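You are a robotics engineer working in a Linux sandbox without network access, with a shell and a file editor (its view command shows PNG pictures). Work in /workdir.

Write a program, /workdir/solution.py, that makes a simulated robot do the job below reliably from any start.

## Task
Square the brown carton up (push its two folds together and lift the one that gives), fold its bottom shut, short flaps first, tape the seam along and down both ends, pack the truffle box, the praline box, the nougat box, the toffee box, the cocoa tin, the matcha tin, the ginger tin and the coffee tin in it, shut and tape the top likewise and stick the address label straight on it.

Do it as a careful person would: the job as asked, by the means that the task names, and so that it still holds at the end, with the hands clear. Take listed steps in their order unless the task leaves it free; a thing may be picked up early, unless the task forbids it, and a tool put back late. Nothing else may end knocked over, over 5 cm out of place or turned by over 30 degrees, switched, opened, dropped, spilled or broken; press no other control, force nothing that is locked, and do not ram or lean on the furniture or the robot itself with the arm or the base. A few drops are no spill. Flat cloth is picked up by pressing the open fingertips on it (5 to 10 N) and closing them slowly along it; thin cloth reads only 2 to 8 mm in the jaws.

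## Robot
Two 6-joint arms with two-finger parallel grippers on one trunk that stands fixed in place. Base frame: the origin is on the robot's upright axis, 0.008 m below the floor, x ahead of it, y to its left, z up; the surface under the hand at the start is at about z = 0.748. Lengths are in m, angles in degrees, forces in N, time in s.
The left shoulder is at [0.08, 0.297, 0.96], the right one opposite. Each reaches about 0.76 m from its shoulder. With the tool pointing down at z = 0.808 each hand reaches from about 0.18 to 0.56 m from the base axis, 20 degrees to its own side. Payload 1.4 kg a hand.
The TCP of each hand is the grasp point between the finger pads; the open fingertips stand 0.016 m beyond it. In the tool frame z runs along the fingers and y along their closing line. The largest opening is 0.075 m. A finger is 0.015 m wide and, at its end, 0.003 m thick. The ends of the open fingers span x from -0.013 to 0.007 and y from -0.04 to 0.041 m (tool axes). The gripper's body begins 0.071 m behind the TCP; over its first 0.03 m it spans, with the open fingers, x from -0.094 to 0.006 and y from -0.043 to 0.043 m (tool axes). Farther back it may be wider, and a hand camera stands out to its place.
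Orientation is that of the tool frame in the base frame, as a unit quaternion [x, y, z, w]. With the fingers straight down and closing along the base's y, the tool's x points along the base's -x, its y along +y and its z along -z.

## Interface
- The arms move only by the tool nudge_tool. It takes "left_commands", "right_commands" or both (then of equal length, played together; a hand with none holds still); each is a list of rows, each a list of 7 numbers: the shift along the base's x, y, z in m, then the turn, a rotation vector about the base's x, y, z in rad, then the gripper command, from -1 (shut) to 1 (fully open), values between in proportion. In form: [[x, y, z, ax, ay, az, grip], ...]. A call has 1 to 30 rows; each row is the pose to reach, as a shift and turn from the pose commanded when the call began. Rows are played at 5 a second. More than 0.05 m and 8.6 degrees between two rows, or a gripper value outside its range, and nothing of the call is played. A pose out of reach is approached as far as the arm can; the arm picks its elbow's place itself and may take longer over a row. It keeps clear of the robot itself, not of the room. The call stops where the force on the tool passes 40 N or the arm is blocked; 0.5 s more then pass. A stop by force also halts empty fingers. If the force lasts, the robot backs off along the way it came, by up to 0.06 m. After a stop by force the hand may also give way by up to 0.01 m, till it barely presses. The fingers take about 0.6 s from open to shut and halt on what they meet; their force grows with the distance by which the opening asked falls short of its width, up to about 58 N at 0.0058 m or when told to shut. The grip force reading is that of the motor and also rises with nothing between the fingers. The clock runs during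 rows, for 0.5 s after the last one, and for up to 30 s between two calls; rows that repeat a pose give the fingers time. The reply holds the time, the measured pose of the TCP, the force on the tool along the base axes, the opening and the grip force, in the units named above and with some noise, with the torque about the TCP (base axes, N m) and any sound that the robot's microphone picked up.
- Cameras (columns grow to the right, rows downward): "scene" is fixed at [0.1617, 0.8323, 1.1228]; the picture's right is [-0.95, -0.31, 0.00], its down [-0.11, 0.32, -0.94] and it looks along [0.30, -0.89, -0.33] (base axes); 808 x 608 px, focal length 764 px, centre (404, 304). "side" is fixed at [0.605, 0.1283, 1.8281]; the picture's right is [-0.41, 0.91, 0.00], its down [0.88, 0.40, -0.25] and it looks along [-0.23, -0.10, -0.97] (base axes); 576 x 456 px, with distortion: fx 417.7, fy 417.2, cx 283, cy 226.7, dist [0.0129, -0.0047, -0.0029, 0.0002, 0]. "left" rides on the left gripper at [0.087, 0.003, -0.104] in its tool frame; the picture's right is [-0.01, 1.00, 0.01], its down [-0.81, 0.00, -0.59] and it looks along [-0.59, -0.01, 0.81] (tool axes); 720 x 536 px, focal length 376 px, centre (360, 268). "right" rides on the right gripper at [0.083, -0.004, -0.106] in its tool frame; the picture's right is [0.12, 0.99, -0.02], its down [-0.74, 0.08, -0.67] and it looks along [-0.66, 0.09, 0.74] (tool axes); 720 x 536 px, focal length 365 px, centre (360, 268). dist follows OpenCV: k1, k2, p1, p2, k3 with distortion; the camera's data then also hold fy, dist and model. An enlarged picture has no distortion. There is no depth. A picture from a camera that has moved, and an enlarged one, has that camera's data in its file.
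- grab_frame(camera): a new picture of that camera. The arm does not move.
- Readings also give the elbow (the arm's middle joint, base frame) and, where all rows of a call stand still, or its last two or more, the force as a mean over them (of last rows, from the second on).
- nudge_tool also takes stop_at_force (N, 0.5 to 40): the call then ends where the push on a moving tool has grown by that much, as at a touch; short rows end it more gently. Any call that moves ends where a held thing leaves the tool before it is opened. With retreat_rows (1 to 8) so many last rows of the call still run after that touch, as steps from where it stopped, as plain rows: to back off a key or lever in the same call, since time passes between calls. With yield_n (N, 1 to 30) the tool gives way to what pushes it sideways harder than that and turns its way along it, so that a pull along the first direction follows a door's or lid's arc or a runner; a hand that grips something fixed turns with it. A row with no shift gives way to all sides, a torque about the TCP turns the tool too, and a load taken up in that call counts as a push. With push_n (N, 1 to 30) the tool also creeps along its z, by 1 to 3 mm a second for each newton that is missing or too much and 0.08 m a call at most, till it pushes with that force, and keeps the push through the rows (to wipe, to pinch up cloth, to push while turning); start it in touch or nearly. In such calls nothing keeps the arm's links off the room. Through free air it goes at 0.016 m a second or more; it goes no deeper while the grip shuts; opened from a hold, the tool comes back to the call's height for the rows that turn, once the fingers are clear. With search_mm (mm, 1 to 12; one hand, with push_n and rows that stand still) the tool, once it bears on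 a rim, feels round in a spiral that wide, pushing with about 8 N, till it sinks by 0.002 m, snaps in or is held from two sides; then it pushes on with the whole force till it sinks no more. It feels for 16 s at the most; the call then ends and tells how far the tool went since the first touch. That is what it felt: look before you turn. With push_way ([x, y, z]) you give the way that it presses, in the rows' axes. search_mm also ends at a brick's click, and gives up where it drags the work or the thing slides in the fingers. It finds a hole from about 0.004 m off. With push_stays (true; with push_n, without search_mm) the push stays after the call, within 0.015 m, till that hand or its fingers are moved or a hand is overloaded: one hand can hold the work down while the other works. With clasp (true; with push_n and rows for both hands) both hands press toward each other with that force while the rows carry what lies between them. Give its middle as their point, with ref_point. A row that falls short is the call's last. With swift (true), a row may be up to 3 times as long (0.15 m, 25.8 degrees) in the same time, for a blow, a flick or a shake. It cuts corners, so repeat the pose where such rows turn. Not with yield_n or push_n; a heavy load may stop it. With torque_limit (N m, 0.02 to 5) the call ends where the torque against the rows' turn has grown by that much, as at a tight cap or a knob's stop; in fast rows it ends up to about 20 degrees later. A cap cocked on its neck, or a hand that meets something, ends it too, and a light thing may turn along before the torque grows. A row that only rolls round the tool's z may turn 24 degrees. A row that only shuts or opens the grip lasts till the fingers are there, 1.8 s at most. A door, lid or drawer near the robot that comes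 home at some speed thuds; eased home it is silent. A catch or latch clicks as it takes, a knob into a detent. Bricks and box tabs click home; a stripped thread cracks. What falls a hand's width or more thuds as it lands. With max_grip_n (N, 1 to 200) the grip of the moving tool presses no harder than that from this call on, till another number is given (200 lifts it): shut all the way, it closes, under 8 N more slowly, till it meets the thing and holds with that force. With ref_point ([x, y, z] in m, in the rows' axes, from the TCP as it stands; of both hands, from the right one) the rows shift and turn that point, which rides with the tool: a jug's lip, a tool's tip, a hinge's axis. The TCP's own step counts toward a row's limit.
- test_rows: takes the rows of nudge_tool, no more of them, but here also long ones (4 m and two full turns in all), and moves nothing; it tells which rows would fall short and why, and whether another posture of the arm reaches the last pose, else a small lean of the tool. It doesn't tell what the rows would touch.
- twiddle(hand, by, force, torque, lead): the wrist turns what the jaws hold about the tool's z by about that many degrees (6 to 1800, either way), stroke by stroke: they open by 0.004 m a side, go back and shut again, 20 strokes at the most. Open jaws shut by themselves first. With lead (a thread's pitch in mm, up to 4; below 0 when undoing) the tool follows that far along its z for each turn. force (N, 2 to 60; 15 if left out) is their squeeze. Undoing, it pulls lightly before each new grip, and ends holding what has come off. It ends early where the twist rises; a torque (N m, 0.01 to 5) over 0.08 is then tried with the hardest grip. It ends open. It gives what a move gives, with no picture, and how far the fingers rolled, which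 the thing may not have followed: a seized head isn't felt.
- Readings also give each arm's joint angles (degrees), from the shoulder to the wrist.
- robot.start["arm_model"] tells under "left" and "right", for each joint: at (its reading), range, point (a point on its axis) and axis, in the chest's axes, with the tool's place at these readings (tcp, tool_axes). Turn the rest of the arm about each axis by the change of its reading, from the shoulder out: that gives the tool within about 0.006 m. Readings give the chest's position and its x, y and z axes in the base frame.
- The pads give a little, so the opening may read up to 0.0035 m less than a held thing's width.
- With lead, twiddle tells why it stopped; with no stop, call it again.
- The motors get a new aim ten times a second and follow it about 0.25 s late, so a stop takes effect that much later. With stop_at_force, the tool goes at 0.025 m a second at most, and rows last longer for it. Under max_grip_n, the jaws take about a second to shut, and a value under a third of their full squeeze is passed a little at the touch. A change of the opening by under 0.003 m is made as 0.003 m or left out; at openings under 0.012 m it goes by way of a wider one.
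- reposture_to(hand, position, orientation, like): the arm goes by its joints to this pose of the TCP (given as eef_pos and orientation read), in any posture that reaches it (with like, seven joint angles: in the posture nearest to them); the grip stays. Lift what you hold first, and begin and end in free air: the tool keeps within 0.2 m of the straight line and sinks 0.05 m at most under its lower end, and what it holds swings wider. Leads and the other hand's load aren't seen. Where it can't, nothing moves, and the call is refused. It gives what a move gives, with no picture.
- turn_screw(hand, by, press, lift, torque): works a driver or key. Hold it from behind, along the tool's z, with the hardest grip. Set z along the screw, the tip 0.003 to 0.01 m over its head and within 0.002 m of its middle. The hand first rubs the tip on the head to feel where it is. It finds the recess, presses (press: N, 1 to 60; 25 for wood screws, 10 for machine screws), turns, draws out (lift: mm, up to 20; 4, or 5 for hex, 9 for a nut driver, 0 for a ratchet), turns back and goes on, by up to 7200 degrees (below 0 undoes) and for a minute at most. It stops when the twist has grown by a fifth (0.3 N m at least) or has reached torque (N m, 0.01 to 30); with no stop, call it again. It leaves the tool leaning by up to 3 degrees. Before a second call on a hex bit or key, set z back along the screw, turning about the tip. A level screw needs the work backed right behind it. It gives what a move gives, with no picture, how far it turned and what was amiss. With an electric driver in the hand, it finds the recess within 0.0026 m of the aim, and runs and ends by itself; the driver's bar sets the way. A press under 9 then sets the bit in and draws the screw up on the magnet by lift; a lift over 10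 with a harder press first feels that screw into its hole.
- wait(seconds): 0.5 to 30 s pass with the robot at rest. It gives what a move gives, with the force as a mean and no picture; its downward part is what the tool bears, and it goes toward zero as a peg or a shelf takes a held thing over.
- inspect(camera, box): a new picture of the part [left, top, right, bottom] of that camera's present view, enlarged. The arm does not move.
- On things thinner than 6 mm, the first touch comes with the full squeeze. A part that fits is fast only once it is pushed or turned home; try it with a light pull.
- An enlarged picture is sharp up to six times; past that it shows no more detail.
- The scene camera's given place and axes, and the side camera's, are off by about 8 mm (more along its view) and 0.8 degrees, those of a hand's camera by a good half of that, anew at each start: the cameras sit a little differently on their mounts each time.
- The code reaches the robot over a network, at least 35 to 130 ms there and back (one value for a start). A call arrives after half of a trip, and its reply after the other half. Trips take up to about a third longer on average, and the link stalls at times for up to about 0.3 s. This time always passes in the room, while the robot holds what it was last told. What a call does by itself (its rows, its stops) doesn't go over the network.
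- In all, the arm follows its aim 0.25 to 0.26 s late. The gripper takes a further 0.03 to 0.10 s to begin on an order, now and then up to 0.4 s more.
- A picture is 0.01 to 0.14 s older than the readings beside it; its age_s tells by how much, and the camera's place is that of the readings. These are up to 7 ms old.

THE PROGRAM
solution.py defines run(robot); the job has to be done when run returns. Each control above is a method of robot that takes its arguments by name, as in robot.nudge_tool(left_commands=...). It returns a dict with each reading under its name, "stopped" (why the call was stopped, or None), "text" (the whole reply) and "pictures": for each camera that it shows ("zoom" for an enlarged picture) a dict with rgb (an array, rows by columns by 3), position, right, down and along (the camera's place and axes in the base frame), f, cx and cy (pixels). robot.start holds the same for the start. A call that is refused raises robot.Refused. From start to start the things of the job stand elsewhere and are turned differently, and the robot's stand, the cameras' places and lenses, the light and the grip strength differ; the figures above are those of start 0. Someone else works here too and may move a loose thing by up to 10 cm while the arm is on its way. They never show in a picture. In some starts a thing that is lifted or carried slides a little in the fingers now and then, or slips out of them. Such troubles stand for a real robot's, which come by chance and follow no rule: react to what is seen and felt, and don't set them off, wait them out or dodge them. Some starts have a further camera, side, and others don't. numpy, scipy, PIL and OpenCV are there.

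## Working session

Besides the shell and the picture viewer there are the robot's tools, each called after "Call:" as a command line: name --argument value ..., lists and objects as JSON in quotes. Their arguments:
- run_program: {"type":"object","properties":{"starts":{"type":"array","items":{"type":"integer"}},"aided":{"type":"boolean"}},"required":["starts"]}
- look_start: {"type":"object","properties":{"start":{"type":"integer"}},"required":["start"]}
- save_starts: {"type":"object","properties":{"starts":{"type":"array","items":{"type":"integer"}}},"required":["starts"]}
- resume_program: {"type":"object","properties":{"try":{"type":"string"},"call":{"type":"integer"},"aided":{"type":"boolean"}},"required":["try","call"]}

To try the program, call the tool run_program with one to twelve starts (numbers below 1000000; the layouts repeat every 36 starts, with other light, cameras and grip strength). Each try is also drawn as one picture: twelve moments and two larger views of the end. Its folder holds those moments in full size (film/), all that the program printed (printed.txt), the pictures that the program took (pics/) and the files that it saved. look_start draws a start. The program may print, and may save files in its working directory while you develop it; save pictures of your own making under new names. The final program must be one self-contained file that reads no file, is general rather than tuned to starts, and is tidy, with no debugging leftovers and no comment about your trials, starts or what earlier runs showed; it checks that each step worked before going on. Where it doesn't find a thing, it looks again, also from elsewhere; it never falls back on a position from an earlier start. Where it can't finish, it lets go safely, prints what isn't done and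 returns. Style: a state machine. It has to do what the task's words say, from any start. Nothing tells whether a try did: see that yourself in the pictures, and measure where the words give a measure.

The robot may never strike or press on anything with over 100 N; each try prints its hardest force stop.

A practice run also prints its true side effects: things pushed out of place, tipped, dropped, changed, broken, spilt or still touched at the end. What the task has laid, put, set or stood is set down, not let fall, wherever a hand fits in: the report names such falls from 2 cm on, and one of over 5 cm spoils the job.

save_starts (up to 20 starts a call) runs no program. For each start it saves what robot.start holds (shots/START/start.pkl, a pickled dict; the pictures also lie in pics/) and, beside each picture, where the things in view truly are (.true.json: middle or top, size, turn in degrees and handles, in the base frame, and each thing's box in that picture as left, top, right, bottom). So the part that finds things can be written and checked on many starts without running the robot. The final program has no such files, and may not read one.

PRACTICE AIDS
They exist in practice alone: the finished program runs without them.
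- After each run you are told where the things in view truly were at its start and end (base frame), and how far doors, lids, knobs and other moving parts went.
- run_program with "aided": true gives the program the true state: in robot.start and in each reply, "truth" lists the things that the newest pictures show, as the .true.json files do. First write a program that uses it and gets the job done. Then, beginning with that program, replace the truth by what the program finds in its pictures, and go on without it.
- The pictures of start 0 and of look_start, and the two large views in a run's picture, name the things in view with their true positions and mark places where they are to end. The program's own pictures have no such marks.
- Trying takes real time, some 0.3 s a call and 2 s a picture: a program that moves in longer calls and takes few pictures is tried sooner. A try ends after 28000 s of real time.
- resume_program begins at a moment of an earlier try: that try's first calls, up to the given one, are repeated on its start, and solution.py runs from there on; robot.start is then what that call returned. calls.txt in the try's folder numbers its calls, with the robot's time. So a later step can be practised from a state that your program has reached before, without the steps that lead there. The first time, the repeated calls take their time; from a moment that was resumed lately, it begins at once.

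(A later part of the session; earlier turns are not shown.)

```bash
cd /workdir; cat src/90_work.py
```

```text
# ---------------------------------------------------------------- working on the carton

FLOOR = BOARD - WALL
COLUMNS = (-.03, .027)
PLACES = [(Box, x, y, FLOOR) for x in COLUMNS for y in (.02, -.02)] + [(Tin, x, 0, FLOOR) for x in COLUMNS] + [
    (Tin, 0, y, FLOOR + Good.HEIGHT) for y in (.039, -.039)]
PROUD = .023
PACKING_RANGE, SHUTTING_RANGE = ((.42, .05), -120), (((.43, -.125), -46), ((.475, -.128), -44))


def tilts(place):
    """The tilts of the hand at which it fits between the short flaps, with a good at this place."""
    return (9, 11) if place[1] < 0 else (5, 7) if place[1] else (-8, -4)


class Worker(Mover):
    """Squares, folds, tapes, tips, packs and labels."""

    # where the work is done

    def either(self, plan, carton, least=0.):
        return finest(plan.best(arm, carton.pose, self.surroundings(), None, least) for arm in self.arms)

    def holding(self, carton, grip=gun_grip(True)):
        """The left hand's steps while the gun goes along: it holds the flaps shut, then the carton steady."""
        steps = []
        for plan, part, wider in ((shutting_plan(), TAPING[:4], 0), (dab_plan(*STEADY), TAPING[3:], .028)):
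            hand = np.vstack([hand_balls(Arm.FULL) + (0, 0, 0, wider), self.gun.balls(grip.inv())])
            gun = Step(1, self.right, [rolling(grip, *k).within(carton.pose) for k in part], hand)
            steps.append(plan.best(self.left, carton.pose, self.fixed(), gun.swept))
        return steps

    def fit_for_taping(self, carton, least=0.):
        merit = self.room_for(carton)
        if merit > least:
            merit = min(merit, taping_plan().best(self.right, carton.pose, self.fixed(), None, least).merit)
        return min(merit, *(step.merit for step in self.holding(carton))) if merit > least else merit

    def fit_for_folding(self, carton, least=0.):
        """How well the hands can fold what is left to fold of a carton that stands like this."""
        merit, folds = self.room_for(carton), carton.folds
        for plan in [edge_plan(side) for side in folds if folds[side] < 36] + [squeeze_plan(side) for side in ENDS if folds[side] < 80]:
            if merit > least:
                merit = min(merit, self.either(plan, carton, least).merit)
        return merit

    def fit_for_shutting(self, carton, least=0.):
        merit = self.fit_for_taping(carton, least)
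        return min(merit, self.fit_for_folding(carton, least)) if merit > least else merit

    def fit_with_leeway(self, carton, least=0.):
        """Like fit_for_shutting, and still fit for taping after the carton has strayed a little."""
        merit = self.fit_for_shutting(carton, least)
        for ahead, turn in product((-.005, .005), (3, -2)):
            if merit > least:
                strayed = carton.placed(carton.foot + X * ahead, carton.pose.yaw + turn)
                merit *= np.clip(self.fit_for_taping(strayed) * 2 + .6, .6, 1)
        return merit

    def packing(self, carton, place, tilt, least=0.):
        return packing_plan(tilt, *place[1:], place[0] is Box).best(self.left, carton.pose, self.surroundings(), None, least)

    def fit_for_packing(self, carton, least=0.):
        merit = self.room_for(carton)
        for place in PLACES:
            if merit > least:
                merit = min(merit, finest(self.packing(carton, place, tilt, least / 2.5) for tilt in tilts(place)).merit * 2.5)
        return merit

    def work_place(self, carton, packing):
        """The best place for the carton to be shut in, or packed in: amid the range that the arms allow, with room for the goods on its left."""
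        fitness, (middle, usual), (far, turn) = (self.fit_for_packing, PACKING_RANGE, (2, 600)) if packing else (
            self.fit_with_leeway, SHUTTING_RANGE[carton.closed], (.25, 40))
        others, choices = np.vstack([self.gun.balls(self.gun.pose)[::4, :3]] + [good.pose.p for good in self.goods if not good.packed]), []
        spots, base = self.grid((.2, .66), (-.1, .75)), self.left.chain.base
        spots = spots[(self.remoteness(spots) < .56) & (self.table.inside(spots) > .035)]
        feet = self.grid((.28, .58), (-.22, .3), .015) if packing else self.grid((.37, .55), (-.22, .075), .0075)[::2]
        for foot, change in product(feet, np.linspace(-1, 1, 9) * (40 if packing else 12)):
            column = Block(flat(foot, usual + change), (LONG / 2, SHORT / 2, 1))
            crowd, room = (column.distance(others) < .05).sum(), (column.distance(spots[np.cross(foot - base, spots - base)[:, 2] > 0]) > .06).sum()
            choices.append((min(room / 100, 1) - .05 * crowd - norm(foot[:2] - middle) / far - abs(change) / turn, (foot, usual + change)))
        place = pick_best(choices, lambda place, least: fitness(carton.placed(*place), least), .6)
        check(place, 'there is no place to work on the carton')
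        return carton.placed(*place)

    # squaring

    def squaring(self, carton):
        """Both hands' steps, and the carton as it will lie after them."""
        fold = carton.pose @ (vec(-LONG / 2, 0, -WALL / 2) - heading(carton.corner) * SHORT / 2)
        base, start = flat((*fold[:2], self.table.z), carton.pose.yaw), 2 if carton.collapsed else round(carton.corner)
        options = [[squaring_plan(arm.side, off, start).best(arm, base, self.table.blocks(.011) + self.fixed()[1:]) for arm in self.arms]
                   for off in (0, -.02, .02, -.035, .035)]
        return (max(options, key=lambda steps: round(min(step.merit for step in steps) * 4 + .4)),
                carton.changed(None, 75).placed(base @ (X * .18), base.yaw, True))

    def fit_for_squaring(self, carton, least=0.):
        return min(step.merit for step in self.squaring(carton)[0])

    def squaring_place(self, care=1.):
        """Where the flat carton is squared: where it lies, unless the hands hardly reach it there."""
        carton = self.carton
        if not carton.collapsed or self.fit_for_squaring(carton) > .22 * care:
            return carton
        return self.sliding_goal(carton, self.fit_for_squaring, 1, carton.placed(carton.foot, -85, True))

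    def course(self):
        """The room that it takes to square the flat carton, stand it up and work on it, and the room that it shuts off behind it."""
        place = self.squaring_place()
        steps, carton = self.squaring(place)
        parts = steps + [carton.changed(carton.pose + X * far) for far in (0, .2)]
        if place is not self.carton:
            parts += self.sliding(self.carton, place) + [between(self.carton, place, share) for share in (.5, 1)]
        while carton.lying:
            carton, steps, stages = self.next_rest(carton, self.places[0])
            parts += steps + stages
            check(len(parts) < 25, 'there is no way to stand the carton up')
        for a, b in zip([carton] + self.places, self.places):
            parts += [between(a.facing(b.pose.yaw), b, share) for share in (.25, .5, .75, 1)]
        return np.vstack([zone_of(*parts, wider=.012), [(*self.feeder.pose @ (-X * far), .03) for far in (.05, .09, .13)]])

    def open_up(self, harder):
        """Push the two folds together, lift the right one, and bend the walls over so that they stay up."""
        carton, (left, right) = self.carton, self.arms
        steps, opened = self.squaring(carton)
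        check(min(step.merit for step in steps) > 0, 'the hands do not reach the folds')
        self.make_room(zone_of(*steps))
        self.approach(*steps, opening=0)
        self.confirm_carton()
        ways = {step.arm: step.aims for step in steps}
        if carton.collapsed:
            self.go({arm: (way[1] + Z * (self.table.z - (way[1].pose @ way[1].at)[2] - .004)).exerting(-Z * 4)
                     for arm, way in ways.items()}, speed=.03, hold=2)
            ways = {arm: [aim + Z * ((arm.pose @ arm.aim.at)[2] - self.table.z) for aim in way] for arm, way in ways.items()}
        self.go({arm: way[1] for arm, way in ways.items()}, speed=.03, hold=1)
        self.settle(left, right, tolerance=.001)
        along = carton.pose.R[:, 0]
        self.go({arm: way[2].exerting() + along * arm.side * .006 for arm, way in ways.items()}, speed=.03, hold=1)
        for first, last, share in ((2, 3, .35), (2, 4, harder), (4, 7, 1)):
            self.go({arm: [aim.exerting(aim.force * share) for aim in way[first:last]] for arm, way in ways.items()}, speed=.035, hold=1)
            if abs((left.lag() - right.lag()) @ along) > .025:
                self.go({arm: [aim.exerting() for aim in way[last - 1::-1]] for arm, way in ways.items()}, speed=.05)
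                raise Trouble('the folds did not give')
        self.go({arm: way[7:] for arm, way in ways.items()}, speed=.045, hold=15)
        self.go({right: ways[right][:-len(BENDING) - 1:-1]}, speed=.04)
        self.back_off({right: along * .1}, .04)
        self.carton, self.likely = opened, [carton, opened.changed(None, 35).placed(opened.foot, carton.pose.yaw, True)]
        self.back_off({left: -left.aim.pose.R[:, 2] * .03, right: Z * .05})

    def shearing(self, target, sides, shift, turn, least=0.):
        """Both hands' steps that shear the tube past square by two flaps and bring it back to a target, and its stages."""
        carton, steps = self.carton, []
        over, last = (139, 94) if carton.corner < 90 else (75, 87)
        start, end = (np.r_[k.foot, k.pose.yaw, corner] for k, corner in ((carton, carton.corner), (target, last)))
        middle = np.r_[end[:3] + shift, end[3] + turn, over]
        stages = [carton.changed(None, k[4]).placed(k[:3], k[3]) for k in (start, *np.linspace(start, middle, 5), *np.linspace(middle, end, 4)[1:])]
        merit, model = min(map(self.room_for, stages[3:])) * 2, Carton(corner=round(carton.corner))
        for arm, side in zip(self.arms, sides):
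            if merit <= least:
                return [Step()], stages
            frames = [stage.hinge(side)[0] @ model.hinge(side)[0].inv() for stage in stages]
            other = Step(1, self.left, steps[0].aims[:2], steps[0].hand).swept if steps else None
            steps.append(pinch_plan(side, model.corner, (0,) * 8).best(arm, frames, self.surroundings(), other, least))
            merit = min(merit, steps[-1].merit)
        steps[0].merit = min(merit, ease(gap_between(*(step.balls for step in steps)).min())) if merit > 0 else merit
        return steps, stages

    def true_up(self, target):
        """Bend the standing tube's creases till it stays square, and set it at a target. Tells whether the hands could."""
        choices = [(1 - math.hypot(x, y) * 2 - abs(turn + 30) / 300, (sides, vec(x, y, 0), turn)) for sides, x, y, turn in product(
            (('back', 'right'), ('back', 'front'), ('left', 'right'), ('left', 'front')), (-.04, 0, .04), (-.04, 0, .04), (0, -15, -30, -45))]
        choice = pick_best(choices, lambda choice, least: self.shearing(target, *choice, least)[0][0].merit, .7)
        if not choice:
            return False
        steps, stages = self.shearing(target, *choice)
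        self.make_room(zone_of(*steps, *stages))
        self.pinch(*steps)
        self.carton, self.likely = stages[-1], [self.carton]
        self.go({step.arm: step.aims[2:6] for step in steps}, speed=.07, spin=25, hold=5)
        self.go({step.arm: step.aims[6:] for step in steps}, speed=.06, spin=20, hold=2)
        self.unpinch(*self.arms)
        return True

    # folding

    def keep_down(self, end, side):
        """One hand keeps a short flap down. Returns the other hand's step that bends a long flap over it."""
        carton, arm, blocks = self.carton, getattr(self, end), self.surroundings()
        plans = {arm: keeping_plan(end, side), self.other(arm): edge_plan(side, round(carton.folds[side]))}

        def beginning_with(first):
            step, second = plans[first].best(first, carton.pose, blocks), self.other(first)
            swept = Step(1, first, step.aims[:7], hand_balls(Arm.FULL)).swept if step.aims else None
            return {first: step, second: plans[second].best(second, carton.pose, blocks, swept)}

        steps = max(map(beginning_with, self.arms), key=lambda steps: min(step.merit for step in steps.values()))
        check(min(step.merit for step in steps.values()) > 0, f'the hands cannot keep the {end} flap down')
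        self.approach(steps[arm], opening=0)
        self.go({arm: steps[arm].aims[1]}, speed=.04, hold=1)
        check(norm(arm.lag()) < .018, f'the hand does not get down to the {end} flap')
        self.settle(arm, tolerance=.003, tries=2)
        arm.busy = True
        return steps[self.other(arm)]

    def bend(self, side, proud=None):
        """Press a flap down by its free edge, over a short one that may stand proud."""
        carton = self.carton
        step = self.keep_down(proud, side) if proud else self.either(edge_plan(side, round(carton.folds[side])), carton)
        check(step.merit > 0, f'the hands cannot get at the {side} flap')
        arm, other, outward = step.arm, self.other(step.arm), carton.hinge(side)[0].R[:, 0]
        self.approach(step, opening=0)
        thought, seen = (state.flap(side, state.folds[side]) @ (Z * FLAP) for state in (carton, self.confirm_carton(arm)))
        for beside, deepest in ((0, .0085), (-.004, .01), (.004, .012)):
            above, first, *way = (aim + outward * (np.clip((seen - thought) @ outward, -.008, .008) + beside) for aim in step.aims)
            self.go({arm: above}, speed=.03, hold=1)
            self.settle(arm, tries=2)
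            self.go({arm: first.exerting(-Z * 2)}, speed=.03, hold=1)
            if arm.lag()[2] < deepest:
                break
        else:
            raise Trouble(f'the fingertips miss the {side} flap')
        self.carton, self.likely = carton.changed(**{side: 65 if side in ENDS else 45}), [carton]
        for i, aim in enumerate(way):
            lag = arm.lag()
            if not (-.018 if i < len(way) - 3 else -.03) < lag[2] < .026:
                self.carton, self.likely = carton.changed(**{side: 33}), [carton, self.carton]
                break
            if other.busy and i == len(way) - 4:
                self.stand_back(other)
            lag[2] *= i > 2
            arm.urge(.8 * lag)
            self.go({arm: aim}, speed=.05, hold=1)
        arm.relax()
        other.busy = False
        self.go({arm: [arm.aim.exerting(), arm.aim.exerting() + Z * (above.pose.p[2] - arm.aim.pose.p[2])]}, speed=.045)

    def stand_back(self, arm):
        """Take one hand away while the other stays at its work."""
        other = self.other(arm)
        self.back_off({arm: Z * .025})
        arm.busy, other.busy = False, True
        self.move(arm, raised(arm, arm.side * 35))
        other.busy = False

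    def crease(self, side, opening):
        """Squeeze a short flap against its wall, so that it stays down. Returns how far the jaws closed."""
        step = self.either(squeeze_plan(side), self.carton)
        check(step.merit > 0, f'the hands cannot get at the {side} flap')
< truncated lines 251-267 >
..., right = self.arms
        aim = rolling(right.grip, x, z, pitch, force).within(self.carton.pose)
        backing, inward = left.aim.exerting(Z * left.aim.force[2] - aim.force * (.5, .5, 0)), unit(aim.force)
        right.urge(inward * (right.shift @ inward) * -.6)
        for _ in range(3):
            stopped, lag = self.go({right: aim, left: backing}, speed=.04, hold=1), right.lag()
            astray = lag - inward * (lag @ inward)
            check(not stopped and abs(lag @ inward) < .025 and norm(astray) < .035, 'the roller left its course')
            right.urge(astray * .5)
            if norm(astray) < .012:
                return
        raise Trouble('the roller is stuck')

    def float_roller(self, pitch, *points):
        """Lead the roller through points close to the carton."""
        arm = self.right
        aims = [rolling(arm.grip, x, z, pitch).within(self.carton.pose) for x, z in points]
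        stopped = self.go({arm: aims, self.left: self.left.aim.exerting(Z * self.left.aim.force[2])}, speed=.04, hold=1)
        check(not stopped, f'the gun was stopped: {stopped}')
        for _ in range(4):
            if norm(arm.lag()) < .003:
                return
            arm.urge(arm.lag())
            self.play({arm: [arm.aim] * 2})
        check(norm(arm.lag()) < .008, 'the roller does not get round the edge')

    def shut_flaps(self, step):
        """The left hand comes down astride the gap between the long flaps and holds them shut."""
        carton, arm = self.carton, self.left
        gap = carton.pose.R[:, 1] * FLAP / 2 * (sin(carton.folds['front']) - sin(carton.folds['back']))
        aims = [aim + gap * share for aim, share in zip(step.aims, (1, 1, .5, 0, 0, 0))]
        self.approach(Step(1, arm, aims, step.hand), opening=Arm.FULL)
        self.confirm_carton()
        self.go({arm: aims[1:]}, speed=.04, hold=2)
        check(arm.lag()[2] > -.012, 'the long flaps do not shut')
        self.carton, self.likely = carton.changed(**SHUT), [carton]
        shut = self.confirm_carton(within=.02)
        check(min(shut.folds[side] for side in SIDES) > 75, 'a long flap is not held down')
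        self.carton = shut.changed(**SHUT)

    def check_gun(self, within):
        """See that the gun lies in the jaws as it did before it was lifted. A nose that has sagged a little is allowed for."""
        arm = self.right
        check(arm.width > Gun.WIDTHS[0], 'the tape gun slipped from the jaws')
        slip = arm.grip.R @ (self.see_roller() - self.roller)
        if -.016 < slip[2] < -.005:
            arm.grip = Pose(arm.grip.p, rot(Y, math.degrees(slip[2] / (Gun.ROLLER - arm.grip.p)[0])) @ arm.grip.R)
            slip[2] = 0
        reach = min(arm.reach(rolling(arm.grip, *point).within(self.carton.pose).pose) for point in TAPING)
        check(norm(slip) < within and reach > 0, 'the tape gun slid in the jaws')

    def roll_tape(self, within):
        """With the gun in the right hand: hold the long flaps shut and tape up one end, along the seam and down the other."""
        carton, (left, right), wide, high = self.carton, self.arms, AT_WALL + .005, ON_TOP + .004
        course, (hold, steady) = taping_plan().best(right, carton.pose, self.fixed()), self.holding(carton, right.grip)
        check(min(course.merit, hold.merit, steady.merit) > 0, 'the hands cannot tape the carton where it stands')
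        self.move(right, course.aims[0].pose)
        self.check_gun(within)
        right.busy, self.heard = True, []
        self.shut_flaps(hold)
        self.float_roller(10, (wide, -TAB))
        for z in (-TAB, -.042, -.025, -.008):
            self.press_roller(AT_WALL, z, 10, -X * 5.5)
        check('rip' in self.heard, 'the tape does not run')
        self.float_roller(6, (wide, -.008), (wide, .01), (.122, high), (.104, high))
        for point in ((.104, ON_TOP, 6), TAPING[3]):
            self.press_roller(*point, -Z * 6)
        self.back_off({left: Z * .03})
        self.dab(steady.aims[0].within(self.carton.pose @ carton.pose.inv()), 18)
        for point in (*TAPING[4:6], (-.08, ON_TOP, -42), TAPING[6]):
            self.press_roller(*point, -Z * 6)
        self.go({left: left.aim.exerting(-Z * 9)})
        self.float_roller(-55, (-.1, high), (-.122, high), (-wide, .012))
        self.float_roller(-55, (-wide, -.01))
        self.go({left: left.aim.exerting(-Z * 18)})
        for z in (-.01, -.026, -.042, -TAB):
            self.press_roller(-AT_WALL, z, -55, X * 6)
        self.cut_tape()
        self.back_off({left: Z * .03})
        self.move(left, raised(left, 45))
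        self.back_off({right: Z * .08})
        right.busy = False

    def cut_tape(self):
        """Tip the gun onto its blade till the tape has parted, and draw it away."""
        (left, right), self.heard = self.arms, []
        for pitch, force in ((-47, 5), (-41, 6), (-40, 8), (-39, 10), (-38, 11)):
            if 'snap' not in self.heard:
                self.press_roller(-AT_WALL, -TAB, pitch, X * force)
        right.relax()
        self.go({right: rolling(right.grip, -AT_WALL - .03, -TAB, -40).within(self.carton.pose),
                 left: left.aim.exerting(Z * left.aim.force[2])}, speed=.04, hold=1)

    def bare_spots(self):
        """At how many places of its course the tape is seen to be missing. The right hand looks round the far end for that."""
        carton, arm, end = self.carton, self.right, self.carton.hinge('right')[0]
        self.aim_camera(arm, end.p, lambda q: .06 * norm(q - arm.q) - unit(end.inv() @ arm.chain.pose(q) @ self.mounts[arm].p)[0])
        views, bare = [view for view in self.views if view.arm] + [self.look(arm)], 0
        for point, normal, least in [(vec(x, 0, BOARD), Z, .17) for x in np.linspace(-.09, .09, 5)] + [
                (vec(side * (LONG / 2 + BOARD), 0, z), X * side, least) for side, least in ((1, .09), (-1, .2)) for z in (-.018, -.036)]:
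            points, contrasts = carton.pose @ (point + np.outer((-.048, -.043, -.038, -.01, 0, .01, .038, .043, .048), Y)), []
            for view in views:
                pixels = view.project(points)
                if unit(view.pose.p - points[4]) @ carton.pose.R @ normal > .35 and view.shows(points, pixels).all():
                    before, middle, behind = np.log(view.colours(pixels).reshape(3, 3, 3).mean(1) + .035)
                    contrasts.append(min(norm(middle - card) for card in (before, behind, (before + behind) / 2)))
            bare += max(contrasts, default=1) < least
        return bare

    def dab(self, aim, force):
        """The left fingertips come down on a point and press."""
        self.travel({self.left: aim.pose + Z * .015}, self.blocks(), 0, .012)
        self.settle(self.left)
        self.go({self.left: [aim.exerting(-Z * 2), aim.exerting(-Z * force)]}, speed=.04, hold=2)

    # turning the carton over

    @property
    def span(self):
        """The way from the right fingertips to the left ones."""
        return self.left.pose @ self.left.aim.at - self.right.pose @ self.right.aim.at

    def tipping(self, start, goal, least=0.):
        """Both hands' steps to lift the carton by two points off its middle and lay it on its side."""
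        first, last = start.pose @ PIVOT, goal.pose @ vec(0, -PIVOT[1], -WALL - PIVOT[2])
        tall, ahead = math.hypot(SHORT / 2 + BOARD - PIVOT[1], WALL + FLAP + PIVOT[2]), -goal.pose.R[:, 2]
        foot = vec(*last[:2], self.table.z) - ahead * tall * .45
        points = [first] * 3 + [vec(*first[:2], self.table.z + tall + .004), foot + Z * (tall + .01)]
        points += [foot + tall * (Z * cos(a) + ahead * sin(a)) - Z * .004 for a in (5, 15, 27)] + [last - Z * .003]
        frames = [flat(point, (goal if i > 3 else start).pose.yaw) for i, point in enumerate(points)]
        return [pivot_plan(arm.side).best(arm, frames, self.surroundings(), None, least) for arm in self.arms]

    def tip_over(self, target):
        """Lay the carton, which stands on its open flaps, on its side with those toward the robot, or first slide it round for that."""
        start, model = self.carton, Carton(closed=True)

        def merit(choice, least):
            goal = model.placed(*choice, True)
            value = self.room_for(goal)
            if value > least:
                value = min(value, *(step.merit for step in self.tipping(start, goal, least)))
            if value > least:
                value = min(value, self.fit_for_standing(goal, target, least))
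            return value

        choices = [(1 - norm(foot - start.foot) * 2 - abs(turn) / 250, (foot + heading(start.pose.yaw + turn + 90) * .04, start.pose.yaw + turn))
                   for foot in self.grid((.3, .6), (-.2, .2), .03) for turn in range(-75, 16, 15)]
        choice, ready = pick_best(choices, merit, .65), start.placed(self.places[0].foot, -76)
        if (start.pose.yaw > -60 or norm(start.foot - ready.foot) > .05) and (not choice or merit(choice, 0) < .4):
            return self.slide(self.sliding_goal(start, lambda goal, _: (-46 - goal.pose.yaw) / 50, wish=ready))
        check(choice, 'there is no room to turn the carton over')
        goal = model.placed(*choice, True)
        steps = self.tipping(start, goal)
        self.make_room(zone_of(goal, start.placed((start.foot + goal.foot) / 2, (start.pose.yaw + choice[1]) / 2)))
        self.approach(*steps, opening=0)
        self.confirm_carton()
        self.go({step.arm: step.aims[1:3] for step in steps}, speed=.03, hold=2)
        self.carton, self.likely, least = goal, [start], norm(self.span) - .016
        for part in (slice(3, 4), slice(4, 5), slice(5, None)):
            if norm(self.span) > least:
                self.go({step.arm: step.aims[part] for step in steps}, speed=.05, spin=15, hold=1)
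        held = norm(self.span) > least
        self.back_off({arm: unit(self.span) * arm.side * .028 for arm in self.arms}, .04)
        check(held, 'the carton has slipped from the fingertips')

    # packing

    def enter(self, place, tilt, opening=None):
        """Bring the left hand over a place in the carton. Returns its aims, for the long walls as they are seen from there."""
        step = self.packing(self.carton, place, tilt)
        check(step.merit > 0, 'the hand does not get into the carton')
        self.approach(step, opening=opening)
        across, shift = self.carton.pose.R[:, 1], self.confirm_carton(self.left).pose.p - self.carton.pose.p
        return [aim + across * (shift @ across) for aim in step.aims]

    def thread(self, aims):
        """Lead the left hand through aims one by one, making up for what it strays sideways."""
        for aim in aims:
            self.go({self.left: aim}, speed=.07, hold=1)
            self.left.urge(self.left.lag() * (.6, .6, 0))

    def stow(self, good, place, tilt):
        """Put a good in its place in the carton."""
        arm = self.left
        self.take_good(good, self.picking(arm, good, tilt, OFF_MIDDLE))
        self.lift(arm)
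        aims = self.enter(place, tilt)
        check(arm.width > good.WIDTHS[0], f'the {good.name} slipped from the jaws')
        self.thread(aims[:5])
        if arm.lag()[2] < -.01:
            self.blocked[place] += 1
            if self.blocked[place] < 3:
                self.thread(aims[3::-1])
                raise Trouble(f'something lies where the {good.name} is to go')
        else:
            self.go({arm: aims[5] + Z * (.004 + arm.lag()[2])}, speed=.04, hold=2)
        self.release(arm, arm.width + .009)
        good.packed = True
        self.thread(aims[6:7])
        self.shove(aims)

    def shove(self, aims):
        """Push a box that the hand is over against the long wall, and leave the carton."""
        if aims[7:]:
            above, beside, pushed = aims[7:]
            self.jaws(self.left, 0)
            self.thread([above, beside])
            self.go({self.left: pushed}, speed=.04, hold=1)
            self.left.relax()
            self.go({self.left: pushed.toward(beside, .5)}, speed=.06)
        self.thread(aims[3::-1])

    # labelling

    def labelling(self, carton, least=0.):
        """A merit; the steps that take the label, lay it on a long flap and hold it there; its place on the carton and in the jaws."""
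        blocks, best, (left, right) = self.surroundings(), (least,), self.arms
        for skew, turn in product(range(-60, 31, 10), (1, -1)):
            grip = label_grip(skew * turn, turn)
            if right.held and angle(grip.R, right.grip.R) > 1:
                continue
            take = label_plan(skew * turn, turn, False).best(right, self.feeder.pose + Z * Feeder.HEIGHT, blocks + carton.blocks())
            worth = min(take.merit * 1.4, 1) * (1.6 - abs(skew) / 200)
            for place in (flat((0, y, BOARD), yaw) for y, yaw in product((-.04, .04), (180, 0)) if worth > 0):
                lay = label_plan(skew * turn, turn, True).best(right, carton.pose @ place, blocks + carton.blocks(SIDES), None, best[0] / worth)
                if lay.merit > 0:
                    hold = dab_plan(tuple((place @ (X * .035))[:2].round(3))).best(left, carton.pose, blocks, lay.swept)
                    if worth * min(lay.merit, hold.merit) > best[0]:
                        best = worth * min(lay.merit, hold.merit), take, lay, hold, place, grip
        return best

    def take_label(self, step):
        arm = self.right
        self.aim_camera(arm, self.feeder.pose.p + Z * Feeder.HEIGHT, lambda q: norm(q - arm.solve(step.aims[0].pose)[0]))
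        slip = self.confirm(self.feeder, arm)
        near, there, bent, *off = (aim.within(slip) for aim in step.aims)
        self.approach(Step(1, arm, [near, there], step.hand), opening=.036)
        self.go({arm: there}, speed=.04, hold=1)
        check(norm(arm.lag()) < .008, 'the jaws do not get onto the label')
        self.settle(arm, tries=2)
        self.nip(arm, bent)
        self.go({arm: off}, speed=.04, hold=1)

    def stick_label(self, take, lay, hold, place, grip):
        """Take the label from its feeder, lay it on the carton and press it down."""
        left, right = self.arms
        if not right.held:
            self.take_label(take)
            right.held, right.grip = Label('label'), grip
        self.move(right, lay.aims[0].pose + Z * .02)
        self.go({right: lay.aims[0]}, speed=.04, hold=1)
        self.settle(right)
        self.go({right: lay.aims[1:-3]}, speed=.03, hold=1)
        right.held, right.busy = None, True
        self.dab(hold.aims[0], 6)
        self.jaws(right, .012, hold=3)
        self.go({right: lay.aims[-3:]}, speed=.03)
        self.stand_back(right)
        for along in (.018, 0, -.018, -.038):
            self.back_off({left: Z * .025})
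            press = dab_plan(tuple((place @ (X * along))[:2].round(3))).best(left, self.carton.pose, self.surroundings())
            check(press.merit > 0, 'the hand cannot press the label down')
            self.dab(press.aims[0], 6)
        self.back_off({left: Z * .025})
```

```bash
cd /workdir; cat src/7_cell.py
```

```text
# ---------------------------------------------------------------- knowing where things are

TABLE_ABOUT = .745


def check(condition, trouble):
    if not condition:
        raise Trouble(trouble)


def spread(Q, first, count):
    """So many postures that differ most from each other, in a short order."""
    chosen = [first]
    for _ in range(count):
        chosen.append(Q[np.min([np.linalg.norm((Q - q) * (1, 1, 1, 1, 1.3, .6), axis=1) for q in chosen], 0).argmax()])
    order = [chosen.pop(0)]
    while chosen:
        order.append(chosen.pop(int(np.argmin([np.abs(q - order[-1]).max() for q in chosen]))))
    return order[1:]


def raised(arm, yaw, lean=0, out=.27, z=1.):
    """A pose well above the table, at a bearing from the arm's base."""
    return Pose(vec(*arm.chain.base[:2], z) + heading(yaw) * out, rot(Z, yaw) @ rot(Y, -lean) @ DOWN)


class Cell(Rig):
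    """The robot, with what it has seen of the things around it."""

    def __init__(self, robot):
        super().__init__(robot, robot.start['arm_model'])
        self.goods, self.gun, self.feeder, self.card = all_goods(), Gun('tape gun'), Feeder('label feeder'), Card('card')
        self.table, self.carton, self.likely, self.unknown = None, None, [], []
        self.views, self.scene_error, self.doubts = [], Pose(), 0
        self.mounts = {arm: View(robot.start['pictures'][arm.name], [], arm).mount for arm in self.arms}

    def loose(self):
        """The things that stand on the table and may be put elsewhere."""
        things = [good for good in self.goods if not good.packed] + [self.gun]
        return [thing for thing in things if thing.pose and thing not in (self.left.held, self.right.held)]

    def waiting(self):
        """The goods on the table, but for those that are parked on the right."""
        return [thing for thing in self.loose() if thing is not self.gun and thing.pose.p[1] > self.right.chain.base[1] - .05]

    def fixed(self):
        return [block for thing in (self.table, self.feeder, self.card) if thing.pose for block in thing.blocks()] + [self.table.wall()]

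    def blocks(self, *without):
        things = [thing for thing in self.loose() + [self.carton] if thing not in without]
        return self.fixed() + self.unknown + [block for thing in things for block in thing.blocks()]

    def look(self, arm=None):
        """A new picture from a hand's camera, or from the scene camera."""
        camera = arm.name if arm else 'scene'
        view = View(self.call('grab_frame', camera=camera)['pictures'][camera], self.arms, arm)
        if not arm:
            view.pose = view.given @ self.scene_error
        return view

    def screens(self):
        """What may hide the small things."""
        return self.carton.solids() + (self.card.solids(self.card.pose) if self.card.pose else [])

    def peer(self, arm=None):
        """A new picture for finding small things."""
        view = self.look(arm)
        view.hide_behind(self.screens())
        return view

    def viewpoints(self, arm, target, distances, blocks, steep=.5):
        """Postures in which the hand's camera sees a point over its fingers."""
        mount = self.mounts[arm]
        sight = mount.R @ unit(vec(0, -.25, 1))
        R = ATTITUDES[(ATTITUDES @ sight)[:, 2] < -steep]
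        P = np.vstack([target - R @ (mount.p + sight * distance) for distance in distances])
        Q, margin = arm.chain.solve_all(P, np.tile(R, (len(distances), 1, 1)))
        Q = Q[margin > 10]
        Q = Q[self.space(arm, blocks, Arm.FULL, bool(self.other(arm).held)).gaps(Q) > .018] if len(Q) else Q
        check(len(Q), f'the {arm.name} hand finds no place to look from')
        return Q

    def aim_camera(self, arm, target, cost):
        """Bring a hand to the posture of least cost from which it sees a point."""
        self.move(arm, arm.chain.pose(min(self.viewpoints(arm, target, (.22, .3), self.blocks()), key=cost)), Arm.FULL)

    def overview(self):
        """Pictures of the whole table."""
        views, low = [], [Block(Pose((.6, 0, TABLE_ABOUT)), (.45, .9, .11))]
        for how in [(yaw, 0, .3, 1.) for yaw in (35, 0, -35)] + [(yaw, 15, .32, 1.08) for yaw in (-30, -5, 25)]:
            self.travel({arm: raised(arm, *how) for arm in self.arms}, low, Arm.FULL)
            views += [self.look(arm) for arm in self.arms]
        return views + [self.look()], low

    def adjust(self, views, carton, goods=()):
        """Work out the errors of arms and cameras from pictures of the flat carton and of goods, each about where it is thought to be."""
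        def cameras(x):
            errors = dict(zip(self.arms, x[4:34].reshape(2, -1)))
            return [v.arm.camera(v.read_q, v.mount, errors[v.arm]) if v.arm else v.given @ twist(x[34:40]) for v in views]

        def solids(x):
            return carton.placed(x[:3], x[3], True).solids() + [
                solid for good, k in zip(goods, x[40:].reshape(-1, 3)) for solid in good.solids(flat((*k[:2], x[2]), k[2]))]

        doubt = np.r_[np.radians([1, .7, .7, 2, 2, 3]), np.repeat([.007, .004, .007], 3)]
        guess = np.r_[carton.foot, carton.pose.yaw, np.zeros(36), np.ravel([(*good.pose.p[:2], good.pose.yaw) for good in goods])]
        fit = Fit(solids, guess, np.r_[.03, .03, .015, 5, doubt, doubt, .006, .006, [.012] * 4, [.01, .01, 10] * len(goods)],
                  views, (45, 30, 18, 10, 6, 4, 3), 16, cameras)
        check(fit.share > (.3 if goods else .5), 'the pictures do not agree')
        for arm, errors in zip(self.arms, fit.x[4:34].reshape(2, -1)):
            arm.calibrate(errors)
        for view, pose in zip(views, cameras(fit.x)):
            view.pose = pose
        self.scene_error, self.carton = twist(fit.x[34:40]), carton.placed(fit.x[:3], fit.x[3], True)
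        self.table = Table(views, fit.x[2])

    def calibrate(self):
        """Find the flat carton and adjust to it from many postures. Returns the pictures, and how far the left arm could swing for them."""
        views, low = self.overview()
        brown, sheet = votes(views, BROWN, TABLE_ABOUT), oblong(-1, 1, -1, 1) * (LONG + SHORT, WALL + 2 * FLAP) / 2
        place, yaw, score = seek([(brown, filled(sheet * .95), 1), (brown, border(sheet * 1.12), -.5)], range(-150, -29, 3))
        check(score > .5, 'the flat carton is not in sight')
        low += [Block(Pose((place[0] + .37, 0, .9)), (.2, .6, .17)), Block(Pose((.5, place[1] * .7, 1)), (.5, .015, .5))]
        tours = [spread(self.viewpoints(arm, place + vec(0, arm.side * .06, TABLE_ABOUT), (.26, .31, .36), low, .55), arm.q, 8)
                 for arm in self.arms]
        for postures in zip(*tours):
            self.travel({arm: arm.chain.pose(q) for arm, q in zip(self.arms, postures)}, low[:2])
            views += [self.look(arm) for arm in self.arms]
        self.adjust(views, Carton(corner=2).placed(place + Z * TABLE_ABOUT, yaw, True))
        return views, math.degrees(np.ptp(tours[0], 0)[0])

    def in_sight(self, views, height):
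        """The cells of the table over which two pictures show this height."""
        points = CELLS + Z * (self.table.z + height)
        return (self.table.inside(CELLS) > -.03) & (sum(view.shows(points, view.project(points)) for view in views) > min(len(views) - 1, 1))

    def find(self, thing, views, allowed=True):
        """Seek a thing on the table. A good is sought where nothing else stands."""
        allowed = allowed & (self.table.inside(CELLS) > -.03)
        if isinstance(thing, Good):
            allowed &= self.in_sight(views, .02)
            for block in [block for other in self.loose() if other.name != thing.name for block in other.blocks()]:
                allowed &= block.distance(CELLS + Z * (self.table.z + .02)) > .012
        return thing.find(views, self.table.z, allowed)

    def find_all(self, views):
        """Seek the card and all the small things. Returns those that are missing."""
        views = [copy(view) for view in views]
        self.find(self.card, [view for view in views if not view.glares], self.table.inside(CELLS) > .3)
        for view in views:
            view.hide_behind(self.screens())
        return [thing for thing in (self.feeder, self.gun, *self.goods) if not self.find(thing, views)]

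    def tour(self, arm, target, distances=(.32, .4), count=4):
        """Pictures of a point from several sides."""
        for q in spread(self.viewpoints(arm, target, distances, self.blocks()), arm.q, count):
            self.move(arm, arm.chain.pose(q), Arm.FULL)
            yield self.peer(arm)

    def review_goods(self):
        """Look the goods over, and follow those that have got elsewhere."""
        goods, self.unknown = self.waiting(), []
        views = [*self.tour(self.left, np.mean([good.pose.p for good in goods], 0)), self.peer()] if goods else []
        for good in goods:
            trial, near = copy(good), np.linalg.norm((CELLS - good.pose.p)[..., :2], axis=2) < .14
            if (trial.refine(views, good.pose) or self.find(trial, views, near)) and norm(trial.pose.p - good.pose.p) > .01:
                good.pose, good.lying = trial.pose, trial.lying

    def search(self, thing, arm, around):
        """Look for a thing from several sides, around a point and then on toward the carton."""
        views = []
        for target in np.linspace(around, self.carton.foot, 3, endpoint=False):
            for view in self.tour(arm, target):
                views += [view] if views else [view, self.peer()]
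                if len(views) > 2 and self.find(thing, views):
                    return
            thing.upset = True
        raise Trouble(f'the {thing.name} is not to be found')

    def relocate(self, thing, arm, guess):
        """Measure a thing from a hand, and search for it if it is not near a guess. Tells whether it was."""
        thing.pose = guess
        there = thing.refine([self.peer(arm)], guess)
        if not there:
            self.search(thing, arm, guess.p)
        return there

    def confirm(self, thing, arm):
        """Measure a thing from the hand that is about to take it. Returns how it lies against where it was thought to."""
        thought = thing.pose
        check(self.relocate(thing, arm, thought), f'the {thing.name} was not where it had been')
        check(norm(thing.pose.p - thought.p) < .015 and angle(thing.pose.R, thought.R) < 12, f'the {thing.name} has shifted')
        return thing.pose @ thought.inv()

    def fit_carton(self, views, guess, handicap=0.):
        """How well the pictures bear out a carton near a guess (over 1 where they do), that carton and the cameras' places."""
        def carton(x):
            return guess.changed(None, x[4], **dict(zip(guess.folds, x[5:]))).placed(x[:3], x[3], guess.lying)

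        fit = Fit(lambda x: carton(x).solids(), [*guess.middle[:2], self.table.z, guess.pose.yaw, guess.corner, *guess.folds.values()],
                  [.02, .02, .002, 8, .01 if guess.closed else 12, 6, 6, 6, 6], views, (36, 24, 16, 10, 6, 4, 3))
        return fit.overlap(BROWN, self.table) + .4 * fit.share - handicap, carton(fit.x), fit.cameras

    def seek_carton(self, views, carton):
        """Guesses of such a carton anywhere on the table, standing or lying."""
        rigid, guesses = carton.closed or min(carton.folds.values()) > 45, []
        for lying, corner in ((False, 90), (True, 90))[:1 + carton.closed] if rigid else ((False, 80), (True, 75), (True, 35), (True, 3)):
            model = carton.changed(None, corner).placed(vec(0, 0, 0), 0, lying)
            high = model.points().max(0)
            brown, outline = votes(views, BROWN, self.table.z + high[2] * .6), oblong(-1, 1, -1, 1) * high[:2]
            probes, allowed = [(brown, filled(outline * .85), 1), (brown, border(outline * 1.2), -.5)], self.in_sight(views, high[2] * .6)
            for yaws in np.arange(-180, 0, 6).reshape(5 if corner > 45 else 3, -1):
                place, yaw, _ = seek(probes, yaws, allowed)
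                guesses.append(model.placed(place + Z * self.table.z, carton.pose.yaw + wrap(yaw - carton.pose.yaw, 180), lying))
        return guesses

    def best_carton(self, views, guesses):
        """The best fit from these guesses. While none is good, the carton is tried turned, and sought elsewhere."""
        def best(cartons, *fits, handicap=0.):
            return max([*fits, *(self.fit_carton(views, carton, handicap) for carton in cartons)], key=lambda fit: fit[0])

        def turned(carton):
            return [carton.placed(carton.foot, carton.pose.yaw + turn, carton.lying) for turn in (0, -25, 25, -50, 50)]

        def elsewhere():
            return [carton for kind in {guess.closed: guess for guess in guesses[::-1]}.values() for carton in self.seek_carton(views, kind)]

        fit = best(guesses)
        for more in (lambda: turned(guesses[0]), elsewhere, lambda: turned(fit[1])):
            if fit[0] < 1.13:
                fit = best(more(), fit)
        for side in fit[1].folds:
            low, high = np.percentile([guess.folds[side] for guess in guesses], (0, 100))
            if high - low > 10:
                fit = best([fit[1].changed(**{side: fold}) for fold in np.arange(low, min(high - 5, 65), 14)], fit, handicap=.04)
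        return fit

    def see_carton(self, *others):
        """Look at the carton from both sides and measure it, beginning at the thought state and at other likely ones.

        A poorer fit will do where it agrees with the one before, from other pictures.
        """
        carton, arms = self.carton, [arm for arm in self.arms if not arm.held]
        for outward, *enough in ((-5, 1.04, 1.04), (20, 1, .95), (5, .97, .88)):
            target, halos, goals = carton.points().mean(0), [guess.halo() for guess in (carton, *others)], {}
            blocks = self.blocks() + halos[:1] + [Block(Pose((.5, np.clip(target[1], -.08, .08), 1)), (.5, .03, .5))]
            for arm in arms:
                Q, usual = self.viewpoints(arm, target, (.36, .42), blocks), arm.solve(raised(arm, arm.side * outward, 20, .3, 1.1))[0]
                goals[arm] = arm.chain.pose(Q[np.linalg.norm((Q - usual) * (2, 1, 1, 1, 1, .5), axis=1).argmin()])
            self.travel(goals, self.blocks(), Arm.FULL, shunned=halos)
            *_, scene = views = [self.look(arm) for arm in arms] + [self.look()]
            scene.doubt = scene.doubt * (1 + len(arms))
            before, (quality, carton, cameras) = carton, self.best_carton(views, list(dict.fromkeys((self.carton, carton, *others))))
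            if quality > enough[bool(np.abs(carton.points() - before.points()).max() < .01)]:
                self.carton, self.views, self.scene_error = carton, views, scene.given.inv() @ cameras[scene]
                scene.pose = cameras[scene]
                return carton
        raise Trouble('the carton is not to be made out')

    def confirm_carton(self, hand=None, within=.016):
        """With the hands where they are, make sure that the carton has stayed in its place. Returns it as one of them sees it.

        A difference that comes again after a new measurement lies with the cameras, so more is allowed then.
        """
        views = {arm: self.look(arm) for arm in (*self.arms, None) if not arm or arm.held is not self.gun}
        quality, carton, cameras = self.fit_carton(list(views.values()), self.carton)
        if quality < .95 - .07 * self.doubts or np.abs(carton.points() - self.carton.points())[:, :2].max() > within + .006 * self.doubts:
            self.doubts += 1
            raise Trouble('the carton has shifted')
        self.doubts, carton = 0, carton.changed(views[hand].pose @ cameras[views[hand]].inv() @ carton.pose)
        return carton.placed(vec(*carton.foot[:2], self.table.z), carton.pose.yaw, carton.lying)

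    def move(self, arm, pose, opening=None, swept=None):
        """Bring one hand to a pose. The other one makes way if it is idle. The gun may sag, so it passes the feeder high up."""
        other, goals = self.other(arm), {arm: pose}
        swept = swept or arm.balls(arm.solve(pose)[0], arm.hand(opening))
        if not other.busy and gap_between(swept, other.balls())[0] < .02:
            goals[other] = raised(other, other.side * 35)
        sag = [Block(block.pose + Z * .08, block.half) for block in self.feeder.blocks()] if arm.held is self.gun else []
        self.travel(goals, self.blocks(), {arm: opening}, shunned=sag)

    def approach(self, *steps, opening=None):
        """Bring hands to where their steps begin."""
        if len(steps) == 1:
            self.move(steps[0].arm, steps[0].aims[0].pose, opening, steps[0].swept)
        else:
            self.travel({step.arm: step.aims[0].pose for step in steps}, self.blocks(), opening)
        self.settle(*(step.arm for step in steps))
```

```bash
cd /workdir; grep -n "^=" runs/138_start635/log.txt | tail -52 | cut -c1-120 | head -42; cat dev/tr.sh; cat dev/u.py | head -80
```

```text
151:= turn_over -> turn_over #914 1700s cpu200
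153:= turn_over -> set_up #918 1705s cpu204
156:= set_up -> set_up #936 1738s cpu205
157:= set_up -> pack #936 1738s cpu205
159:= pack -> pack #964 1783s cpu206
161:= pack -> pack #993 1832s cpu207
162:= pack -> pack #1022 1883s cpu208
164:= pack -> pack #1038 1912s cpu209
166:= pack -> pack #1053 1932s cpu209
168:= pack -> pack #1069 1952s cpu210
170:= pack -> pack #1085 1973s cpu210
172:= pack -> pack #1099 1992s cpu210
174:= pack -> pack #1114 2012s cpu211
176:= pack -> pack #1129 2031s cpu211
178:= pack -> pack #1141 2048s cpu211
180:= pack -> pack #1158 2070s cpu212
182:= pack -> pack #1173 2090s cpu212
184:= pack -> pack #1189 2110s cpu213
186:= pack -> pack #1202 2128s cpu213
188:= pack -> pack #1219 2150s cpu213
190:= pack -> pack #1236 2171s cpu214
192:= pack -> pack #1252 2192s cpu214
194:= pack -> pack #1268 2212s cpu215
196:= pack -> pack #1282 2231s cpu215
198:= pack -> pack #1297 2251s cpu215
200:= pack -> pack #1311 2270s cpu216
202:= pack -> pack #1327 2290s cpu216
204:= pack -> pack #1341 2309s cpu217
206:= pack -> pack #1355 2328s cpu217
208:= pack -> pack #1368 2346s cpu217
210:= pack -> pack #1383 2366s cpu218
212:= pack -> pack #1398 2386s cpu218
214:= pack -> pack #1412 2404s cpu218
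216:= pack -> pack #1424 2421s cpu219
218:= pack -> pack #1438 2440s cpu219
220:= pack -> pack #1452 2459s cpu220
222:= pack -> draw_back #1452 2459s cpu220
223:= draw_back -> take_stock #1455 2464s cpu220
225:= take_stock -> pack #1469 2494s cpu221
227:= pack -> draw_back #1469 2494s cpu221
228:= draw_back -> take_stock #1472 2502s cpu221
230:= take_stock -> pack #1486 2534s cpu223
#!/bin/sh
# tr.sh run from to   (repeats of the carton's truth and of the caller are left out)
awk -v a=$2 -v b=$3 '{n=substr($1,2)+0} n>=a && n<=b' /workdir/runs/$1/trace.txt | python3 -c "
import sys,re
last=who=None
for l in sys.stdin:
    head,_,rest=l.rstrip().partition(' | '); t,_,x=rest.partition(' !! '); n,_,w,h=head.split(' ',3)
    h=re.sub(r'-0([,)])',r'0\1',h).replace('(',' ').replace(')','')
    print(n,'' if w==who else w.split('.')[-1],h,'' if t==last else '|'+t,re.sub(r'[\[\]\x27]|heard: |,? ?stops so far: .','',x)[:40]); last,who=t,w
"
import os; os.environ['OPENBLAS_NUM_THREADS']='1'
import glob, pickle, time, json, sys
from PIL import Image
for f in sorted(glob.glob('/workdir/src/[0-9]*.py')): exec(compile(open(f).read(), f, 'exec'))
np.set_printoptions(precision=3, suppress=True, linewidth=170)
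SURVEYED=[1,2,4,7,9,10,11,13,14,15,16,17]
def start_of(n): return pickle.load(open(f'/workdir/shots/{n}/start.pkl','rb'))
def arms_of(n):
    s=start_of(n); return [Arm(h,s['arm_model'][h],s) for h in ('left','right')]
def survey_views(n, arms, names=None, run='059'):
    d=f'/workdir/runs/{run}_start{n}/'; out=[]
    for c in pickle.load(open(d+'log.pkl','rb')):
        if c['cam']=='side' or not c['name'] or (names and c['name'] not in names): continue
        for a,r in zip(arms,c['arms']): a.read_pose,a.read_q,a.width=Pose(r['p'],r['R']),r['q'],r['w']
        v=View(dict(c,rgb=np.array(Image.open(d+c['name']+'.png').convert('RGB'))),arms,{a.name:a for a in arms}.get(c['cam'])); v.name=c['name']; out.append(v)
    return out
def truth_of(n): return pickle.load(open(f'/workdir/runs/059_start{n}/truth.pkl','rb'))
def grid(ims, cols, path='/tmp/g.png'):
    h=max(i.shape[0] for i in ims); w=max(i.shape[1] for i in ims)
    ims=[np.pad(i,((0,h-i.shape[0]),(0,w-i.shape[1]),(0,0))) for i in ims]; ims+=[ims[0]*0]*(-len(ims)%cols)
    cv2.imwrite(path,np.vstack([np.hstack(ims[i:i+cols]) for i in range(0,len(ims),cols)]))
def drawn(found, w=400, crop=False):
    m,off,pl=found; v=m.view; im=v.rgb[:,:,::-1]; o=np.zeros(2)
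    if crop:
        c=(m.pixels.max(0)+m.pixels.min(0))/2; r=max((m.pixels.max(0)-m.pixels.min(0))*(.5,.67))+15; o=c-(r,r*.75)
        im=cv2.getRectSubPix(np.ascontiguousarray(im),(int(2*r),int(1.5*r)),tuple(map(float,c))); o=c-(np.array(im.shape[1::-1])-1)/2
    s=w/im.shape[1]; im=cv2.resize(im,None,fx=s,fy=s,interpolation=cv2.INTER_AREA if s<1 else cv2.INTER_CUBIC)
    for p,f,t in zip((m.pixels-o+.5)*s-.5,off,pl):
        cv2.circle(im,tuple(np.round(p*8).astype(int).tolist()),9,(0,255,0) if t>.4 and abs(f)<1.5 else (0,0,255) if t>.4 else (255,0,0),-1,cv2.LINE_AA,3)
    cv2.putText(im,getattr(v,'name',''),(3,14),0,.5,(0,255,255),1); return im
def show(fits, cols=3, w=500, crop=False):
    grid([drawn(f,w,crop) for fit in (fits if isinstance(fits,list) else [fits]) for f in fit.found],cols)
def calibrated(n):
    x=pickle.load(open('/workdir/dev/cal.pkl','rb'))[n]; arms=arms_of(n)
    arms[0].calibrate(x[4:19]); arms[1].calibrate(x[19:34]); V=survey_views(n,arms)
    for v in V:
        if not v.arm: v.pose=v.given@twist(x[34:])
    T=truth_of(n); t=T['brown carton']; G=flat(x[:3],x[3])@flat(vec(*t['centre'])-Z*BOARD/2,t['yaw']).inv()
    return arms,V,x,{k:flat(G@t['centre'],t['yaw']) for k,t in T.items() if 'yaw' in t and 'centre' in t}
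exec(compile(open('/workdir/dev/spy.py').read(),'/workdir/dev/spy.py','exec'))
def state(run,n=None):
    d='/workdir/runs/%s_start%s/'%tuple(run.split('_')); n=n or int(open(d+'index.txt').read().split('\n')[-2].split()[0]); return load(d+'s%d.pkl'%n)
def view(run,name):
    d,T=load('/workdir/runs/%s_start%s/v/%s.pkl'%(*run.split('_'),name)); v=View.__new__(View); v.__dict__.update(d); v.rgb=cv2.imdecode(d['rgb'],1); v.truth=T; return v
def why(arm,pose,blocks,opening=.045,hand=None):
    q,m=arm.solve(pose); S=Space(arm.chain,hand_balls(opening) if hand is None else hand,blocks); c,r=arm.chain.balls(q,S.hand); r=r+S.slack
    g=sorted(((b.distance(c[0,3:])-r[3:]).min(),i,int((b.distance(c[0,3:])-r[3:]).argmin())+3-len(arm.chain.link)) for i,b in enumerate(S.blocks))[:2]
    return 'm%.0f q%s '%(m,np.degrees(q).round().astype(int))+' '.join('gap%.0f blk%s ball%d'%(a*1e3,mm(S.blocks[i].pose.p),k) for a,i,k in g)
def unfolded(v,c,px=2000):
    """picture of left wall, top and right wall laid flat"""
    s,y=np.meshgrid(np.arange(-.225,.225,1/px),np.arange(.085,-.085,-1/px)); h=LONG/2+BOARD
    P=c.pose@np.column_stack([np.clip(s,-h,h).ravel(),y.ravel(),(BOARD-np.maximum(np.abs(s)-h,0)).ravel()])
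    uv=v.project(P)[0] if isinstance(v.project(P),tuple) else v.project(P)
    im=cv2.remap(v.rgb[:,:,::-1],uv[:,:2].reshape(*s.shape,2).astype(np.float32),None,cv2.INTER_LINEAR)
    for k in (-h-.05,-h,h,h+.05): cv2.line(im,(int((k+.225)*px),0),(int((k+.225)*px),25),(255,255,0),1); cv2.line(im,(int((k+.225)*px),im.shape[0]),(int((k+.225)*px),im.shape[0]-25),(255,255,0),1)
    return im
def truths(run):
    f=open('/workdir/runs/%s_start%s/truths.pkl'%tuple(run.split('_')),'rb'); out={}
    while True:
        try: n,t,a=pickle.load(f); out[n]=(t,a)
        except EOFError: return out
def inside(run, calls, n0=None):
    job=state(run,n0); T=truths(run); last={}
    for n in calls:
        if n not in T: continue
        t,a=T[n]; job.truth=t; m,yaw,*_=job.true_carton(); C=flat((*m[:2],job.table.z),yaw).inv()
        p=C@job.left.chain.pose(a[0][0]); s='%d tip%s z%s'%(n,mm(p@TIP),np.round(p.R[:2,2]*57).astype(int))
        for g in job.goods:
            k=t.get(g.name); q=C@(job.G@vec(*k['centre']))
            if abs(q[0])<.12 and abs(q[1])<.09:
                d=' %s%s y%.0f t%.0f'%(g.name[:4],mm(q),wrap(k.get('yaw',0)-yaw,90),k.get('tilt',0))
                if d!=last.get(g.name): s+=d; last[g.name]=d
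        print(s)
def labels(run, a, b):
    job=state(run); T=truths(run); last=None
    for n in range(a,b):
        if n not in T: continue
        job.truth=t=T[n][0]; m,yaw,*_=job.true_carton(); k=t['address label']
        s='%s y%.0f t%.0f z%s'%(mm(flat((*m[:2],job.table.z),yaw).inv()@(job.G@vec(*k['centre']))),wrap(k['yaw']+90-yaw,180),k['tilt'],mm(vec(*k['foot_top_z'])+job.G.p[2]-job.table.z))
        if s!=last: print(n,s); last=s
```

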